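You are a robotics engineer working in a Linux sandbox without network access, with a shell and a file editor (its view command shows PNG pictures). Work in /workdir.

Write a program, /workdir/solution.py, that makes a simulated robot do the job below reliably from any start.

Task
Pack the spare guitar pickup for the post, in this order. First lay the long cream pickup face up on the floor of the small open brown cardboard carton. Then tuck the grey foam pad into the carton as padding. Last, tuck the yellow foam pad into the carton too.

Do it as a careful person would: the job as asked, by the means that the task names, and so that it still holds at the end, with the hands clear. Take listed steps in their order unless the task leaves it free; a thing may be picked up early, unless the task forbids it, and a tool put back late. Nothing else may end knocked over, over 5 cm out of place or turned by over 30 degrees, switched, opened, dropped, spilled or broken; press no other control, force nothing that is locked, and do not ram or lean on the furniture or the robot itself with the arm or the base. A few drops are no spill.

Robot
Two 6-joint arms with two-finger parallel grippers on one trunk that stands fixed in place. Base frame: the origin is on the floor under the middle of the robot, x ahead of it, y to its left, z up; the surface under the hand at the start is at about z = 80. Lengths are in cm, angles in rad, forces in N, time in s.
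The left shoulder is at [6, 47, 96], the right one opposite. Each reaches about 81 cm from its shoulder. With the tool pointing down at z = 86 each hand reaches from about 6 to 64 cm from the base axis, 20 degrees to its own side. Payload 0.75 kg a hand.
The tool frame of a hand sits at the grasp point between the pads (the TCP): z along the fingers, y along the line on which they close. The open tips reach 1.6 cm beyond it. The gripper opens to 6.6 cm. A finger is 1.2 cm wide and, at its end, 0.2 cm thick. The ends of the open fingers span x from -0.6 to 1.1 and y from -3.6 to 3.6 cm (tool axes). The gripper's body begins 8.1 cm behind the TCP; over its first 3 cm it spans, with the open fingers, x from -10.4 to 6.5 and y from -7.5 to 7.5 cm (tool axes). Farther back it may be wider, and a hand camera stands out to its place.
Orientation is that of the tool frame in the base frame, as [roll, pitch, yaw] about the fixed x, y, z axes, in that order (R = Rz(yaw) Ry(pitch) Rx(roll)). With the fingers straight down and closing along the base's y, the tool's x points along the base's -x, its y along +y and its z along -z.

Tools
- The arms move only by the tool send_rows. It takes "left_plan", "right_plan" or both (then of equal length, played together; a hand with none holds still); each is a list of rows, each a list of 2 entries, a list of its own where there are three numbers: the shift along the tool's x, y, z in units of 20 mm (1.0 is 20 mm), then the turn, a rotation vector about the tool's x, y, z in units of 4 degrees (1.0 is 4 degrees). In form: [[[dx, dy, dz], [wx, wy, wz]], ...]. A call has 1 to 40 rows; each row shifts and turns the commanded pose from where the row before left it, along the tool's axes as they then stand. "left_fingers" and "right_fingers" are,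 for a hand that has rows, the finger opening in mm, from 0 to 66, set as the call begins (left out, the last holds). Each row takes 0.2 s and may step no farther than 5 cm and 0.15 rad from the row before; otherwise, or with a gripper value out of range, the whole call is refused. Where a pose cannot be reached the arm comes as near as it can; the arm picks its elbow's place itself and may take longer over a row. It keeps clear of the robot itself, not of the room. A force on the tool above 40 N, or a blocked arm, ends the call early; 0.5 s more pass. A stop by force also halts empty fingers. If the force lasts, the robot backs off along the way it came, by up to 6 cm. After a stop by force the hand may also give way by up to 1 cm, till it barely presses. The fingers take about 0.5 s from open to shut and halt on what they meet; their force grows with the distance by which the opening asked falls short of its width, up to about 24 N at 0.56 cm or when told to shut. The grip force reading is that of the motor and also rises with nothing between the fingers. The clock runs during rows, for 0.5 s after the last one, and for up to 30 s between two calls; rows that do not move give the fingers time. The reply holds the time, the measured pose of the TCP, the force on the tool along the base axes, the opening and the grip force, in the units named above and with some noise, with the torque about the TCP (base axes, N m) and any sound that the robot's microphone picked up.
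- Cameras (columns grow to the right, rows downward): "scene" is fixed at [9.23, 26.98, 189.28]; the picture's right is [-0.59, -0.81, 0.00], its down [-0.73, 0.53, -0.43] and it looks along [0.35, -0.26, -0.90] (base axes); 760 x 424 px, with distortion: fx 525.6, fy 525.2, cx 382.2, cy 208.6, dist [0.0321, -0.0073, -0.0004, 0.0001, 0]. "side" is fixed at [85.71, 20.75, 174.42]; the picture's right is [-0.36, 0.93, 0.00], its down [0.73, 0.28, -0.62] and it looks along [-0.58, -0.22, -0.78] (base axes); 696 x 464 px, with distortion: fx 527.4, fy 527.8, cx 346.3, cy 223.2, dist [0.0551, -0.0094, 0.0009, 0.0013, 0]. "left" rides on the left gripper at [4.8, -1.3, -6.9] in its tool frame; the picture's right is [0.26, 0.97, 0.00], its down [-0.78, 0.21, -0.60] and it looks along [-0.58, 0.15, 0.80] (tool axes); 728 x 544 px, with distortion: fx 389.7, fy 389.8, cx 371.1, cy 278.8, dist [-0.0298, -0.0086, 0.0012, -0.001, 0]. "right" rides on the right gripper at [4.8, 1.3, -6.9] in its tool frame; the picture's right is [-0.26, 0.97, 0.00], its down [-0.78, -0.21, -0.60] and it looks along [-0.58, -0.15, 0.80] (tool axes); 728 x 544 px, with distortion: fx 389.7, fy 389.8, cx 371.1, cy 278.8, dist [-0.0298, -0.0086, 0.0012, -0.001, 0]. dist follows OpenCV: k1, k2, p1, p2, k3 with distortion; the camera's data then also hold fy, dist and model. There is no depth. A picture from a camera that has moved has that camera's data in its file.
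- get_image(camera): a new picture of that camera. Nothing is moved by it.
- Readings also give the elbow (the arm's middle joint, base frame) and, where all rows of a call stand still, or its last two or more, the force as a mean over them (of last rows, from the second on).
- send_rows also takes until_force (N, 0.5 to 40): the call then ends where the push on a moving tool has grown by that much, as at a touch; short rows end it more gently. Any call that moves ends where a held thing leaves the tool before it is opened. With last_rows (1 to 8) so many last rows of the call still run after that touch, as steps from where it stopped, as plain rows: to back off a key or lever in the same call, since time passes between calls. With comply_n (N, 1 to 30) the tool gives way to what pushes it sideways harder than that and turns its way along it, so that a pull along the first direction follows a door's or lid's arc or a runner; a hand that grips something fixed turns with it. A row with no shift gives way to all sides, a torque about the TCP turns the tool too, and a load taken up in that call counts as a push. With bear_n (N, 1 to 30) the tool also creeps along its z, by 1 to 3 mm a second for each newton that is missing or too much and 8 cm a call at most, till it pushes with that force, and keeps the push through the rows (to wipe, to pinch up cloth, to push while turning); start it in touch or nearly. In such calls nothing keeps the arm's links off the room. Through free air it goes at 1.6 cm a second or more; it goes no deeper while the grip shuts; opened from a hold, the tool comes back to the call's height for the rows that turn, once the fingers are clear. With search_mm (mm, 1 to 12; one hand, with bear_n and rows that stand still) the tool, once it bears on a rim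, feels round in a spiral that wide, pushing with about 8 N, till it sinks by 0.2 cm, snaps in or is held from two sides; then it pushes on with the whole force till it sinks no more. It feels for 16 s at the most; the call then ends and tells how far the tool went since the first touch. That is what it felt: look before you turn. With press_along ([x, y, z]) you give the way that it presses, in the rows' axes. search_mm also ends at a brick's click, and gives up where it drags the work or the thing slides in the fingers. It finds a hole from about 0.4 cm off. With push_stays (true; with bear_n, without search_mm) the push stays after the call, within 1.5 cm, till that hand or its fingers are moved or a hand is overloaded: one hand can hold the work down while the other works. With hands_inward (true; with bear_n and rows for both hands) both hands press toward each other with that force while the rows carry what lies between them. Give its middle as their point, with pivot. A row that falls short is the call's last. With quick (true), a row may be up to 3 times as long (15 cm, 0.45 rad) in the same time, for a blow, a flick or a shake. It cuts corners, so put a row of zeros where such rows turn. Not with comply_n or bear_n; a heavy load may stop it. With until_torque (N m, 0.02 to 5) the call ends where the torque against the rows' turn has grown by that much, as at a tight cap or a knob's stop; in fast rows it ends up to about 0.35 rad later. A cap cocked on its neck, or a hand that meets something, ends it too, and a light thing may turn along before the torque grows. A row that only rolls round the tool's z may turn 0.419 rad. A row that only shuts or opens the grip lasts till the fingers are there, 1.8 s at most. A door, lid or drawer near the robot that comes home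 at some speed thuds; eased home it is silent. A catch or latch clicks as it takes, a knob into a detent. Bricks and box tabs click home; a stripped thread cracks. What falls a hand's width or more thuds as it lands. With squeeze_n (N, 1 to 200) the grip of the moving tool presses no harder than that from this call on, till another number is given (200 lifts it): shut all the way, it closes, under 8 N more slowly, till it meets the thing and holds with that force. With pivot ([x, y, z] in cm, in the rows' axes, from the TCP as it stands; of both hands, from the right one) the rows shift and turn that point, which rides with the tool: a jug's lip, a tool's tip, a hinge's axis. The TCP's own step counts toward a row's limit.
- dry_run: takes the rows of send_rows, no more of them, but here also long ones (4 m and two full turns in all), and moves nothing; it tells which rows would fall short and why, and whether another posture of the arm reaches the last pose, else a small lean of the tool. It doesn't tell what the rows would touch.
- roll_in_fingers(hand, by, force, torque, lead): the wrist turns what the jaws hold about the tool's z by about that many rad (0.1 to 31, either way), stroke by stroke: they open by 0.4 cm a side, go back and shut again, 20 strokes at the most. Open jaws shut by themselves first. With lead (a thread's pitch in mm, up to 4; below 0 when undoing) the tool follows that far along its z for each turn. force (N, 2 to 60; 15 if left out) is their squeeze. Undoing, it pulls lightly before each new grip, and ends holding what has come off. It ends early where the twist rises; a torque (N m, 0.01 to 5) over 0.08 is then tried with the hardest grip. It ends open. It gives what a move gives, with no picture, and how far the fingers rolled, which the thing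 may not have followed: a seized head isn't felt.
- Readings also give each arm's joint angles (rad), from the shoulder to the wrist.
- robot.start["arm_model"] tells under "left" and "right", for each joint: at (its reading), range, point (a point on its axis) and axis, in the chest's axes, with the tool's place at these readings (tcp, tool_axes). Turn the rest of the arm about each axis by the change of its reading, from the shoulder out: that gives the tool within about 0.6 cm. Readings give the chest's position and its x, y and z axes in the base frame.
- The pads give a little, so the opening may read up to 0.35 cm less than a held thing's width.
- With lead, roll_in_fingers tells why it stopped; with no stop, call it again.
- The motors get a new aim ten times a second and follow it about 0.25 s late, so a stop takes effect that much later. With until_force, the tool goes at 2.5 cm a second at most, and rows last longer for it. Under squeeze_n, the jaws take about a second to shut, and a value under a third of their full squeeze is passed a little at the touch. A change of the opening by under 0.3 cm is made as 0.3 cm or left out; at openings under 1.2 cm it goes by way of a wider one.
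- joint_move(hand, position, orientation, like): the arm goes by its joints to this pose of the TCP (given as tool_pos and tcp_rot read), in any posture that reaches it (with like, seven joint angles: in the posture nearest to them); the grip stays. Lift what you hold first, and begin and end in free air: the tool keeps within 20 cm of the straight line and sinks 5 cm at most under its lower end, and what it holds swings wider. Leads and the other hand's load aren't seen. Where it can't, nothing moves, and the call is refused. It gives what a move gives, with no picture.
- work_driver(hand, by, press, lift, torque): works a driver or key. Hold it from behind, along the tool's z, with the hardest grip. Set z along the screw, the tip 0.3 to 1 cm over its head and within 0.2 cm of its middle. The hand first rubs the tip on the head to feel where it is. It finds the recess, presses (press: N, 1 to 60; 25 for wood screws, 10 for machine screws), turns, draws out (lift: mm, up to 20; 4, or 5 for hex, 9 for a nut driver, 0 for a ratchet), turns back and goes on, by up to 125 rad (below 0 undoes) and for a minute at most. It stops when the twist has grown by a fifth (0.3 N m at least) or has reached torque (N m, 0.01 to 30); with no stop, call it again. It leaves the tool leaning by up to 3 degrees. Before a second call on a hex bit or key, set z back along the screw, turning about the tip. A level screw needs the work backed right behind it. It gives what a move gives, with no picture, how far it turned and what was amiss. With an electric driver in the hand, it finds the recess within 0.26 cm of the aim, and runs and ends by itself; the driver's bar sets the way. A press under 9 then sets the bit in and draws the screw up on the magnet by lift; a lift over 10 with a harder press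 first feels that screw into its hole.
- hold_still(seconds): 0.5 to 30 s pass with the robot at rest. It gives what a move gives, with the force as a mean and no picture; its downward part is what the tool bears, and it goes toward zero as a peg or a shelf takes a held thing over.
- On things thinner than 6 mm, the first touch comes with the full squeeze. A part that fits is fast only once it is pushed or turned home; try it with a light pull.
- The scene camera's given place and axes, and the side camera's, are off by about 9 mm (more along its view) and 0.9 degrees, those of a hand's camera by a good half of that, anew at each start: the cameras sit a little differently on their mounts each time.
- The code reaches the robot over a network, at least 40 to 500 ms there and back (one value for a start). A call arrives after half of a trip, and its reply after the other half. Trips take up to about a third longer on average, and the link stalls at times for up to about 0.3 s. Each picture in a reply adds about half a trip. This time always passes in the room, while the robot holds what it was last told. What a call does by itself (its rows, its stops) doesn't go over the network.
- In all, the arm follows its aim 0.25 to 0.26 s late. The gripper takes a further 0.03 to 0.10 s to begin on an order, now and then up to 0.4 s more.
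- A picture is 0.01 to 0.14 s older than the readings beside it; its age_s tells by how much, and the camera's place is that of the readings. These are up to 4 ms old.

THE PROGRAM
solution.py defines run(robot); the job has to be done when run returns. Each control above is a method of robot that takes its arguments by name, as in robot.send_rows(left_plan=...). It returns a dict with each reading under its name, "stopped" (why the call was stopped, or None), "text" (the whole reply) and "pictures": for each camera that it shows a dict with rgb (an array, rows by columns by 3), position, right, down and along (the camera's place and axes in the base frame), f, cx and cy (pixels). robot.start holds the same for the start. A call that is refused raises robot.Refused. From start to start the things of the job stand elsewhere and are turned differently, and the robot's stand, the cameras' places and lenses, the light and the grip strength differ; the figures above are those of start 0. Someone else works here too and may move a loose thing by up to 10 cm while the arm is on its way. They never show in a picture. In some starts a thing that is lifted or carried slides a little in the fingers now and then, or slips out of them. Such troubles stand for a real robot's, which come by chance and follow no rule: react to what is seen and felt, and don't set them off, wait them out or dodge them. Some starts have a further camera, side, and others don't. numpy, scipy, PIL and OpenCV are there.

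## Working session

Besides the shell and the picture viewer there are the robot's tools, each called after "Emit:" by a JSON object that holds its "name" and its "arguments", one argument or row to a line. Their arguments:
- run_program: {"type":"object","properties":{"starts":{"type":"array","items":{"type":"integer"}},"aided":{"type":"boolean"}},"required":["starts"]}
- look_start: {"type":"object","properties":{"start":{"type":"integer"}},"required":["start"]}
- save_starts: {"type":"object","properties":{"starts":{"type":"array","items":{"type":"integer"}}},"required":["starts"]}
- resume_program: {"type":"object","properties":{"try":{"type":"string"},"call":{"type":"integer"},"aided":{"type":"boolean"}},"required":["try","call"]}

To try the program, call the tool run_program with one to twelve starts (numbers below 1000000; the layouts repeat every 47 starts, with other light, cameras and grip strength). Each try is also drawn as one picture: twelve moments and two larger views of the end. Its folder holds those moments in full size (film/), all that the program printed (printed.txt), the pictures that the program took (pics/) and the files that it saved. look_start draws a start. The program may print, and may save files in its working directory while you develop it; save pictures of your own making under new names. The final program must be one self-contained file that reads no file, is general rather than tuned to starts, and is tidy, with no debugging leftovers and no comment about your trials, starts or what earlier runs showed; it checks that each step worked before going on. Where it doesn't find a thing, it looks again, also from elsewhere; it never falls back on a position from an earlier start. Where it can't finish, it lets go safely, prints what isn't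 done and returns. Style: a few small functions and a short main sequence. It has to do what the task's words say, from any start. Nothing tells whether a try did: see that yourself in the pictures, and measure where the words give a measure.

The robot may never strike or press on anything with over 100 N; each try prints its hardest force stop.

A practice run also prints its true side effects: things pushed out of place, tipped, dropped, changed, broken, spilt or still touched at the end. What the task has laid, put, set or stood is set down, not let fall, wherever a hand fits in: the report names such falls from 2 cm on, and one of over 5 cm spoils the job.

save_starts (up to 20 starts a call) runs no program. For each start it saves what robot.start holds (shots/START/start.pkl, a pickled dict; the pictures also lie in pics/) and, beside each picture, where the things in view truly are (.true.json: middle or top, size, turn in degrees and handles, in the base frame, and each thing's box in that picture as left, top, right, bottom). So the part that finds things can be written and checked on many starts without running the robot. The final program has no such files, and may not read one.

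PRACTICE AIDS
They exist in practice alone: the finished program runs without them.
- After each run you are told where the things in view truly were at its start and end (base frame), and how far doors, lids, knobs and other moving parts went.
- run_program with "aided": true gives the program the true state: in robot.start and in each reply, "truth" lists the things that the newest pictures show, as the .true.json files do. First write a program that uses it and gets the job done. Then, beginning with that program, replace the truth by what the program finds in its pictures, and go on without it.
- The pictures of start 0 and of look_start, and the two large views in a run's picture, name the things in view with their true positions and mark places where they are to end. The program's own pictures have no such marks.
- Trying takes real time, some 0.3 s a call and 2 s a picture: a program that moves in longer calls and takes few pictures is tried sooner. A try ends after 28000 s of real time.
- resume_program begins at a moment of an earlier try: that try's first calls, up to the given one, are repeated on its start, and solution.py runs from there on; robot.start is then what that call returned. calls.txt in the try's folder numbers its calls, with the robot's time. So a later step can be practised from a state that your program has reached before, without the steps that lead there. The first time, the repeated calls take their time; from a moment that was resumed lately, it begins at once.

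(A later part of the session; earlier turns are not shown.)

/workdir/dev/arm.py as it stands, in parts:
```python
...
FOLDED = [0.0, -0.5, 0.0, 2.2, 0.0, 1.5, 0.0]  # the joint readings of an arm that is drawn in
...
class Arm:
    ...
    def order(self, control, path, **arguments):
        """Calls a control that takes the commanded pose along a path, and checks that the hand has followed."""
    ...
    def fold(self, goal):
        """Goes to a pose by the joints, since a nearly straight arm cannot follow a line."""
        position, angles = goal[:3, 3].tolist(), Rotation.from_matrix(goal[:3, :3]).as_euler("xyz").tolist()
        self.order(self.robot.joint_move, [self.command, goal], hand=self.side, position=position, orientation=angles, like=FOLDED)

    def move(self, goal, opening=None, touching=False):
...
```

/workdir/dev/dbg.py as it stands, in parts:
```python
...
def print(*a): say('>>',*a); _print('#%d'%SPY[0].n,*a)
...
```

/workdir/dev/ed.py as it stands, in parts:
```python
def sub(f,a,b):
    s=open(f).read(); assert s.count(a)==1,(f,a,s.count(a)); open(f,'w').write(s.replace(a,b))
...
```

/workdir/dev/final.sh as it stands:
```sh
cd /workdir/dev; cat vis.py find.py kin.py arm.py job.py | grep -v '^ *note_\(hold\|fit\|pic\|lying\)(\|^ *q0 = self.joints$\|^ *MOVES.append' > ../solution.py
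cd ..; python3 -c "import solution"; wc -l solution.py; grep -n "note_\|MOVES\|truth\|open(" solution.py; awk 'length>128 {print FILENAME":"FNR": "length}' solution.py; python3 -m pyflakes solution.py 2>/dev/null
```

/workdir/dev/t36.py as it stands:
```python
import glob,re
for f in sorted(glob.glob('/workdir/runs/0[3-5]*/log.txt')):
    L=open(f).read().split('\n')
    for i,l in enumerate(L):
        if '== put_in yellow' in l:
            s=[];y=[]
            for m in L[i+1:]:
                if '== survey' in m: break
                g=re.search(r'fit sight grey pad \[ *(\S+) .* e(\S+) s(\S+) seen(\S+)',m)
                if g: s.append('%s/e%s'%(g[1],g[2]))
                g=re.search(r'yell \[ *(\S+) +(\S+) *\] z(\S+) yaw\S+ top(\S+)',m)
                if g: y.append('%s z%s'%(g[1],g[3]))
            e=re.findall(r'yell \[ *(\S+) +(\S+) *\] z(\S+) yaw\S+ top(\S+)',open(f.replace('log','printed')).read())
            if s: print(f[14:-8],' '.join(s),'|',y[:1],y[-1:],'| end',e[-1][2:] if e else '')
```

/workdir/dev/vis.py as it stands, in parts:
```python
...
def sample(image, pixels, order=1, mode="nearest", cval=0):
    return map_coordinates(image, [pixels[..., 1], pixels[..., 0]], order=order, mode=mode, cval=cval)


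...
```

Emit:
{"name": "run_program", "arguments": {
  "starts": [63,85,29,7,13,110],
  "aided": true
}}

```text
start 63: the program ran to its end; ended at 165 s after 122 calls; force stops 0; side effects: none; picture: runs/052_start63/film.png
truly, at the start (base frame, cm): cream spare pickup middle [40.3, -18.1, 80.7], turned -14.0 degrees; screw box top [54.8, -1.7, 80.4], turned 103.0 degrees; grey foam cleaning pad middle [43.8, -10.0, 81.4]; open screw carton middle [54.8, -1.7, 81.8], turned 103.0 degrees; yellow foam wax applicator middle [34.4, -26.5, 81.4]; nine volt battery middle [36.5, -4.3, 80.8], turned -90.0 degrees; red test probe middle [69.5, 5.0, 80.6], turned -90.0 degrees; third tuning peg middle [64.8, 26.7, 83.3], turned to 0.0 degrees (shut 0.0, open 360.0); black test probe middle [69.5, 13.0, 80.6], turned -90.0 degrees; third string post middle [67.9, 26.7, 85.7], turned to 0.0 degrees (shut 0.0, open 360.0); white index card middle [63.0, -19.0, 80.0], turned -90.0 degrees; second tuning peg middle [64.8, 30.1, 83.3], turned to 0.0 degrees (shut 0.0, open 360.0); second string post middle [67.9, 30.1, 85.7], turned to 0.0 degrees (shut 0.0, open 360.0)
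truly, at the end (base frame, cm): cream spare pickup middle [51.7, -4.6, 81.1], turned 104.0 degrees; screw box top [53.7, -3.3, 80.4], turned 104.0 degrees; grey foam cleaning pad middle [55.2, -5.2, 81.8]; open screw carton middle [53.7, -3.3, 81.8], turned 104.0 degrees; yellow foam wax applicator middle [53.8, 0.0, 81.9]; rubber stamp middle [60.0, -51.0, 83.9], turned -90.0 degrees; ink pad lid middle [58.5, -61.5, 81.4], turned to -0.0 degrees (shut 0.0, open 115.0); black ink pad middle [58.7, -61.5, 80.6], turned -90.0 degrees
truly, parts that move: third tuning peg turns from 0 (shut) to 360 (open) degrees: 0 at the start, 0 to 0 on the way, 0 at the end; third string post turns from 0 (shut) to 360 (open) degrees: 0 at the start, 0 to 0 on the way, 0 at the end; second tuning peg turns from 0 (shut) to 360 (open) degrees: 0 at the start, 0 to 0 on the way, 0 at the end; second string post turns from 0 (shut) to 360 (open) degrees: 0 at the start, 0 to 0 on the way, 0 at the end; ink pad lid turns from 0 (shut) to 115 (open) degrees: -0 at the start, -0 to -0 on the way, -0 at the end; control plate tone knob turns from 0 (shut) to 300 (open) degrees: 0 at the start, 0 to 0 on the way, 0 at the end; control plate volume knob turns from 0 (shut) to 300 (open) degrees: 0 at the start, 0 to 0 on the way, 0 at the end; sixth string post turns from 0 (shut) to 360 (open) degrees: -0 at the start, -0 to -0 on the way, -0 at the end
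end t165 right TRUTH carton [53.7 -3.3] 104 z81.8 | pick [-0.78  2.26] z81.1 yaw0 top81.9 0 | grey [-2.21 -1.  ] z81.8 yaw-2 top83.2  | yell [ 3.18 -0.9 ] z81.9 yaw5 top83.4

start 85: the program ran to its end; ended at 143 s after 114 calls; force stops 0; side effects: none; picture: runs/052_start85/film.png
truly, at the start (base frame, cm): cream spare pickup middle [34.5, 0.4, 80.7], turned -85.0 degrees; screw box top [33.5, 20.4, 80.4], turned -23.0 degrees; grey foam cleaning pad middle [39.5, 40.0, 81.4]; open screw carton middle [33.5, 20.4, 81.8], turned -23.0 degrees; yellow foam wax applicator middle [46.2, 8.9, 81.4]; nine volt battery middle [31.5, 29.9, 80.8], turned -90.0 degrees; third tuning peg middle [59.8, 31.7, 83.3], turned to 0.0 degrees (shut 0.0, open 360.0); white index card middle [58.0, -14.0, 80.0], turned -90.0 degrees; second tuning peg middle [59.9, 35.1, 83.3], turned to 0.0 degrees (shut 0.0, open 360.0); first tuning peg middle [59.9, 38.5, 83.3], turned to 0.0 degrees (shut 0.0, open 360.0); third string post middle [62.9, 31.7, 85.7], turned to 0.0 degrees (shut 0.0, open 360.0); second string post middle [62.9, 35.1, 85.7], turned to 0.0 degrees (shut 0.0, open 360.0); first string post middle [62.9, 38.5, 85.7], turned to 0.0 degrees (shut 0.0, open 360.0)
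truly, at the end (base frame, cm): cream spare pickup middle [33.1, 22.5, 81.1], turned -25.0 degrees; screw box top [33.2, 20.0, 80.4], turned -25.0 degrees; grey foam cleaning pad middle [30.9, 20.1, 81.8]; open screw carton middle [33.2, 20.0, 81.8], turned -25.0 degrees; yellow foam wax applicator middle [35.7, 17.9, 81.9]; nine volt battery middle [31.5, 29.9, 80.8], turned -90.0 degrees; ink pad lid middle [53.5, -56.5, 81.4], turned to -0.0 degrees (shut 0.0, open 115.0); rubber stamp middle [55.0, -46.0, 83.9], turned -90.0 degrees; black ink pad middle [53.7, -56.5, 80.6], turned -90.0 degrees; first tuning peg middle [59.9, 38.5, 83.3], turned to 0.0 degrees (shut 0.0, open 360.0); second tuning peg middle [59.9, 35.1, 83.3], turned to 0.0 degrees (shut 0.0, open 360.0); first string post middle [62.9, 38.5, 85.7], turned to 0.0 degrees (shut 0.0, open 360.0); third tuning peg middle [59.8, 31.7, 83.3], turned to 0.0 degrees (shut 0.0, open 360.0); second string post middle [62.9, 35.1, 85.7], turned to 0.0 degrees (shut 0.0, open 360.0)
truly, parts that move: third tuning peg turns from 0 (shut) to 360 (open) degrees: 0 at the start, 0 to 0 on the way, 0 at the end; second tuning peg turns from 0 (shut) to 360 (open) degrees: 0 at the start, 0 to 0 on the way, 0 at the end; first tuning peg turns from 0 (shut) to 360 (open) degrees: 0 at the start, 0 to 0 on the way, 0 at the end; third string post turns from 0 (shut) to 360 (open) degrees: 0 at the start, 0 to 0 on the way, 0 at the end; second string post turns from 0 (shut) to 360 (open) degrees: 0 at the start, 0 to 0 on the way, 0 at the end; first string post turns from 0 (shut) to 360 (open) degrees: 0 at the start, 0 to 0 on the way, 0 at the end; ink pad lid turns from 0 (shut) to 115 (open) degrees: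 -0 at the start, -0 to -0 on the way, -0 at the end; sixth string post turns from 0 (shut) to 360 (open) degrees: -0 at the start, -0 to -0 on the way, -0 at the end
end t143 left TRUTH carton [33.2 20. ] -25 z81.8 | pick [-1.15  2.22] z81.1 yaw0 top81.9 0 | grey [-2.13 -0.88] z81.8 yaw-2 top83.2  | yell [ 3.15 -0.85] z81.9 yaw1 top83.3

start 29: the program ran to its end; ended at 212 s after 162 calls; force stops 0; side effects: none; picture: runs/052_start29/film.png
truly, at the start (base frame, cm): cream spare pickup middle [26.3, -22.7, 80.7], turned 56.0 degrees; screw box top [47.0, 2.3, 80.4], turned 111.0 degrees; grey foam cleaning pad middle [32.7, 19.2, 81.4]; open screw carton middle [47.0, 2.3, 81.8], turned 111.0 degrees; yellow foam wax applicator middle [35.6, -28.7, 81.4]; nine volt battery middle [31.5, 3.6, 80.8], turned -90.0 degrees; white index card middle [58.0, -14.0, 80.0], turned -90.0 degrees; maple finish sample middle [62.0, -28.0, 80.6], turned -86.0 degrees
truly, at the end (base frame, cm): cream spare pickup middle [44.3, 2.7, 81.1], turned 109.0 degrees; screw box top [46.8, 2.5, 80.4], turned 110.0 degrees; grey foam cleaning pad middle [46.8, 4.7, 81.8]; open screw carton middle [46.8, 2.5, 81.8], turned 110.0 degrees; yellow foam wax applicator middle [48.7, -0.3, 81.9]; ink pad lid middle [53.5, -56.5, 81.4], turned to -0.0 degrees (shut 0.0, open 115.0); rubber stamp middle [55.0, -46.0, 83.9], turned -90.0 degrees; black ink pad middle [53.7, -56.5, 80.6], turned -90.0 degrees; first tuning peg middle [59.8, 38.5, 83.3], turned to 0.0 degrees (shut 0.0, open 360.0); second tuning peg middle [59.8, 35.1, 83.3], turned to 0.0 degrees (shut 0.0, open 360.0); third tuning peg middle [59.8, 31.7, 83.3], turned to 0.0 degrees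 (shut 0.0, open 360.0)
truly, parts that move: first tuning peg turns from 0 (shut) to 360 (open) degrees: 0 at the start, 0 to 0 on the way, 0 at the end; second tuning peg turns from 0 (shut) to 360 (open) degrees: 0 at the start, 0 to 0 on the way, 0 at the end; first string post turns from 0 (shut) to 360 (open) degrees: 0 at the start, 0 to 0 on the way, 0 at the end; third tuning peg turns from 0 (shut) to 360 (open) degrees: 0 at the start, 0 to 0 on the way, 0 at the end; second string post turns from 0 (shut) to 360 (open) degrees: 0 at the start, 0 to 0 on the way, 0 at the end; ink pad lid turns from 0 (shut) to 115 (open) degrees: -0 at the start, -0 to -0 on the way, -0 at the end; third string post turns from 0 (shut) to 360 (open) degrees: 0 at the start, 0 to 0 on the way, 0 at the end; sixth string post turns from 0 (shut) to 360 (open) degrees: -0 at the start, -0 to -0 on the way, -0 at the end
end t212 left TRUTH carton [46.8  2.5] -70 z81.8 | pick [-1.04  2.28] z81.1 yaw-1 top81.9 0 | grey [-2.07 -0.75] z81.8 yaw1 top83.2  | yell [ 3.28 -0.83] z81.9 yaw-1 top83.5

start 7: the program ran to its end; ended at 247 s after 160 calls; force stops 0; side effects: none; picture: runs/052_start7/film.png
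truly, at the start (base frame, cm): cream spare pickup middle [37.8, -1.3, 80.7], turned 101.0 degrees; screw box top [47.1, -1.0, 80.4], turned 55.0 degrees; grey foam cleaning pad middle [38.6, 30.8, 81.4]; open screw carton middle [47.1, -1.0, 81.8], turned 55.0 degrees; yellow foam wax applicator middle [42.4, -14.1, 81.4]; nine volt battery middle [35.4, 11.8, 80.8], turned -90.0 degrees; white index card middle [58.0, -14.0, 80.0], turned -90.0 degrees; maple finish sample middle [62.0, -28.0, 80.6], turned -86.0 degrees; red test probe middle [64.5, 10.0, 80.6], turned -90.0 degrees
truly, at the end (base frame, cm): cream spare pickup middle [44.5, -0.5, 81.1], turned 54.0 degrees; screw box top [46.9, -1.1, 80.4], turned 55.0 degrees; grey foam cleaning pad middle [46.2, -3.4, 81.8]; open screw carton middle [46.9, -1.1, 81.8], turned 55.0 degrees; yellow foam wax applicator middle [49.4, 1.1, 81.9]; ink pad lid middle [53.5, -56.5, 81.4], turned to -0.0 degrees (shut 0.0, open 115.0); rubber stamp middle [55.0, -46.0, 83.9], turned -90.0 degrees; black ink pad middle [53.7, -56.5, 80.6], turned -90.0 degrees; first tuning peg middle [59.9, 38.5, 83.3], turned to 0.0 degrees (shut 0.0, open 360.0); second tuning peg middle [59.9, 35.1, 83.3], turned to 0.0 degrees (shut 0.0, open 360.0); first string post middle [62.9, 38.5, 85.7], turned to 0.0 degrees (shut 0.0, open 360.0); third tuning peg middle [59.8, 31.7, 83.3], turned to 0.0 degrees (shut 0.0, open 360.0); second string post middle [62.9, 35.1, 85.7], turned to 0.0 degrees (shut 0.0, open 360.0)
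truly, parts that move: first tuning peg turns from 0 (shut) to 360 (open) degrees: 0 at the start, 0 to 0 on the way, 0 at the end; second tuning peg turns from 0 (shut) to 360 (open) degrees: 0 at the start, 0 to 0 on the way, 0 at the end; first string post turns from 0 (shut) to 360 (open) degrees: 0 at the start, 0 to 0 on the way, 0 at the end; third tuning peg turns from 0 (shut) to 360 (open) degrees: 0 at the start, 0 to 0 on the way, 0 at the end; second string post turns from 0 (shut) to 360 (open) degrees: 0 at the start, 0 to 0 on the way, 0 at the end; ink pad lid turns from 0 (shut) to 115 (open) degrees: -0 at the start, -0 to -0 on the way, -0 at the end; control plate tone knob turns from 0 (shut) to 300 (open) degrees: 0 at the start, 0 to 0 on the way, 0 at the end; third string post turns from 0 (shut) to 360 (open) degrees: 0 at the start, 0 to 0 on the way, 0 at the end
#17 Trying again: the right arm stopped: stopped in row 7 (right hand): the held thing left the tool; the commanded pose is now the measured one
#26 Trying again: the pickup is not where it was
end t247 right TRUTH carton [46.9 -1.1] 55 z81.8 | pick [-0.89  2.31] z81.1 yaw-1 top81.9 0 | grey [-2.29 -0.75] z81.8 yaw-2 top83.2  | yell [ 3.24 -0.79] z81.9 yaw2 top83.4

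start 13: the program ran to its end; ended at 180 s after 134 calls; force stops 0; side effects: none; picture: runs/052_start13/film.png
truly, at the start (base frame, cm): cream spare pickup middle [35.5, -29.2, 80.7], turned 130.0 degrees; screw box top [45.7, -1.3, 80.4], turned 65.0 degrees; grey foam cleaning pad middle [47.9, 16.4, 81.4]; open screw carton middle [45.7, -1.3, 81.8], turned 65.0 degrees; yellow foam wax applicator middle [38.9, -20.2, 81.4]; nine volt battery middle [31.5, -0.8, 80.8], turned -90.0 degrees; third tuning peg middle [59.8, 26.7, 83.3], turned to 0.0 degrees (shut 0.0, open 360.0); third string post middle [62.9, 26.7, 85.7], turned to 0.0 degrees (shut 0.0, open 360.0); second tuning peg middle [59.8, 30.1, 83.3], turned to 0.0 degrees (shut 0.0, open 360.0); black test probe middle [64.5, 13.0, 80.6], turned -90.0 degrees; red test probe middle [64.5, 5.0, 80.6], turned -90.0 degrees; white index card middle [58.0, -19.0, 80.0], turned -90.0 degrees; second string post middle [62.9, 30.1, 85.7], turned to 0.0 degrees (shut 0.0, open 360.0); first tuning peg middle [59.8, 33.5, 83.3], turned to 0.0 degrees (shut 0.0, open 360.0); sixth string post middle [67.1, 26.7, 85.7], turned to -0.0 degrees (shut 0.0, open 360.0); first string post middle [62.9, 33.5, 85.7], turned to 0.0 degrees (shut 0.0, open 360.0)
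truly, at the end (base frame, cm): cream spare pickup middle [43.1, -1.6, 81.1], turned -114.0 degrees; screw box top [45.5, -1.8, 80.4], turned 66.0 degrees; grey foam cleaning pad middle [45.6, -4.0, 81.8]; open screw carton middle [45.5, -1.8, 81.8], turned 66.0 degrees; yellow foam wax applicator middle [47.6, 0.9, 81.9]; rubber stamp middle [55.0, -51.0, 83.9], turned -90.0 degrees; ink pad lid middle [53.5, -61.5, 81.4], turned to -0.0 degrees (shut 0.0, open 115.0); black ink pad middle [53.7, -61.5, 80.6], turned -90.0 degrees
truly, parts that move: third tuning peg turns from 0 (shut) to 360 (open) degrees: 0 at the start, 0 to 0 on the way, 0 at the end; third string post turns from 0 (shut) to 360 (open) degrees: 0 at the start, 0 to 0 on the way, 0 at the end; second tuning peg turns from 0 (shut) to 360 (open) degrees: 0 at the start, 0 to 0 on the way, 0 at the end; second string post turns from 0 (shut) to 360 (open) degrees: 0 at the start, 0 to 0 on the way, 0 at the end; first tuning peg turns from 0 (shut) to 360 (open) degrees: 0 at the start, 0 to 0 on the way, 0 at the end; sixth string post turns from 0 (shut) to 360 (open) degrees: -0 at the start, -0 to -0 on the way, -0 at the end; first string post turns from 0 (shut) to 360 (open) degrees: 0 at the start, 0 to 0 on the way, 0 at the end; ink pad lid turns from 0 (shut) to 115 (open) degrees: -0 at the start, -0 to -0 on the way, -0 at the end
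end t180 right TRUTH carton [45.5 -1.8] 66 z81.8 | pick [-0.79  2.27] z81.1 yaw-0 top81.9 0 | grey [-1.97 -0.99] z81.8 yaw0 top83.2  | yell [ 3.32 -0.82] z81.9 yaw1 top83.3

start 110: the program ran to its end; ended at 216 s after 147 calls; force stops 0; side effects: none; picture: runs/052_start110/film.png
truly, at the start (base frame, cm): cream spare pickup middle [40.3, -18.1, 80.7], turned -14.0 degrees; screw box top [54.8, -1.7, 80.4], turned 103.0 degrees; grey foam cleaning pad middle [43.8, -10.0, 81.4]; open screw carton middle [54.8, -1.7, 81.8], turned 103.0 degrees; yellow foam wax applicator middle [34.4, -26.5, 81.4]; nine volt battery middle [36.5, -4.3, 80.8], turned -90.0 degrees
truly, at the end (base frame, cm): cream spare pickup middle [52.2, -5.0, 81.1], turned 101.0 degrees; screw box top [54.3, -3.9, 80.4], turned 100.0 degrees; grey foam cleaning pad middle [55.7, -5.9, 81.8]; open screw carton middle [54.3, -3.9, 81.8], turned 100.0 degrees; yellow foam wax applicator middle [54.6, -0.7, 81.9]; rubber stamp middle [60.0, -51.0, 83.9], turned -90.0 degrees; ink pad lid middle [58.5, -61.5, 81.4], turned to -0.0 degrees (shut 0.0, open 115.0); black ink pad middle [58.7, -61.5, 80.6], turned -90.0 degrees
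truly, parts that move: ink pad lid turns from 0 (shut) to 115 (open) degrees: -0 at the start, -0 to -0 on the way, -0 at the end; control plate tone knob turns from 0 (shut) to 300 (open) degrees: 0 at the start, 0 to 0 on the way, 0 at the end; third tuning peg turns from 0 (shut) to 360 (open) degrees: 0 at the start, 0 to 0 on the way, 0 at the end; control plate volume knob turns from 0 (shut) to 300 (open) degrees: 0 at the start, 0 to 0 on the way, 0 at the end; third string post turns from 0 (shut) to 360 (open) degrees: 0 at the start, 0 to 0 on the way, 0 at the end; sixth string post turns from 0 (shut) to 360 (open) degrees: -0 at the start, -0 to -0 on the way, -0 at the end; second tuning peg turns from 0 (shut) to 360 (open) degrees: 0 at the start, 0 to 0 on the way, 0 at the end; second string post turns from 0 (shut) to 360 (open) degrees: 0 at the start, 0 to 0 on the way, 0 at the end
#92 Trying again: the right arm stopped: stopped in row 2 (right hand): the held thing left the tool; the commanded pose is now the measured one
end t216 right TRUTH carton [54.3 -3.9] 100 z81.8 | pick [-0.72  2.26] z81.1 yaw1 top81.9 0 | grey [-2.21 -1.03] z81.8 yaw2 top83.2  | yell [ 3.1  -0.85] z81.9 yaw2 top83.4
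```

```bash
cd /workdir/dev; python3 t36.py | grep ^052; sh final.sh; python3 -c "
import random; random.seed(); print(random.sample(range(1000,999999),7))"
```

```text
052_start110 -0./e0.83 | ['2.92 z82.7'] ['2.92 z83.2'] | end ('81.9', '83.4')
052_start13 -0.05/e1.00 | ['3.15 z83.1'] ['3.15 z83.3'] | end ('81.9', '83.3')
052_start29 -0.12/e1.00 | ['3.18 z83.5'] ['3.25 z83.2'] | end ('81.9', '83.5')
052_start63 0.06/e0.23 0.13/e0.29 -0.08/e0.00 | ['2.83 z83.2'] ['3.22 z83.2'] | end ('81.9', '83.4')
052_start7 -0.03/e1.00 | ['3.21 z83.6'] ['3.25 z83.0'] | end ('81.9', '83.4')
052_start85 0.81/e1.00 | ['3.16 z83.3'] ['3.29 z83.2'] | end ('81.9', '83.3')
1153 solution.py
solution.py:559: 131
[340849, 594325, 519832, 52098, 172976, 634249, 921998]
```

```bash
cd /workdir/dev; cat > e7.py <<'EOF'
from ed import *
sub('arm.py','''        position, angles = goal[:3, 3].tolist(), Rotation.from_matrix(goal[:3, :3]).as_euler("xyz").tolist()
        self.order(self.robot.joint_move, [self.command, goal], hand=self.side, position=position, orientation=angles, like=FOLDED)
''','''        where = dict(position=goal[:3, 3].tolist(), orientation=Rotation.from_matrix(goal[:3, :3]).as_euler("xyz").tolist())
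        self.order(self.robot.joint_move, [self.command, goal], hand=self.side, like=FOLDED, **where)
''')
EOF
python3 e7.py; sh final.sh; mkdir -p old/v16; cp vis.py find.py kin.py arm.py job.py ../solution.py old/v16/; cat t19.py
```

```text
1153 solution.py
import sys,glob,cv2,numpy as np,os
ims=[]
for d in sorted(g for p in sys.argv[1:] for g in glob.glob(f'/workdir/runs/{p}*')):
    fs=sorted(f for f in glob.glob(d+'/pics/*.png') if 'left' in f or 'right' in f)
    im=cv2.imread(fs[-1]); 
    b,g,r=[im[...,i].astype(float) for i in range(3)]
    m=((r>1.12*g)&(g>1.12*b)&(r>70)).astype(np.uint8); m[:, :140]=0; m[:,620:]=0; m[420:]=0
    n,lab,st,cen=cv2.connectedComponentsWithStats(cv2.dilate(m,np.ones((9,9))))
    k=1+np.argmax(st[1:,4]); x,y,w,h=st[k,:4]; cx,cy=x+w//2,y+h//2
    im=cv2.copyMakeBorder(im,160,160,160,160,cv2.BORDER_CONSTANT)[cy:cy+320,cx+20:cx+300].copy()
    cv2.putText(im,os.path.basename(d),(4,16),0,.5,(0,255,0),1); ims.append(im)
while len(ims)%5: ims.append(ims[0]*0)
cv2.imwrite('/tmp/m1.png',np.vstack([np.hstack(ims[i:i+5]) for i in range(0,len(ims),5)]))
```

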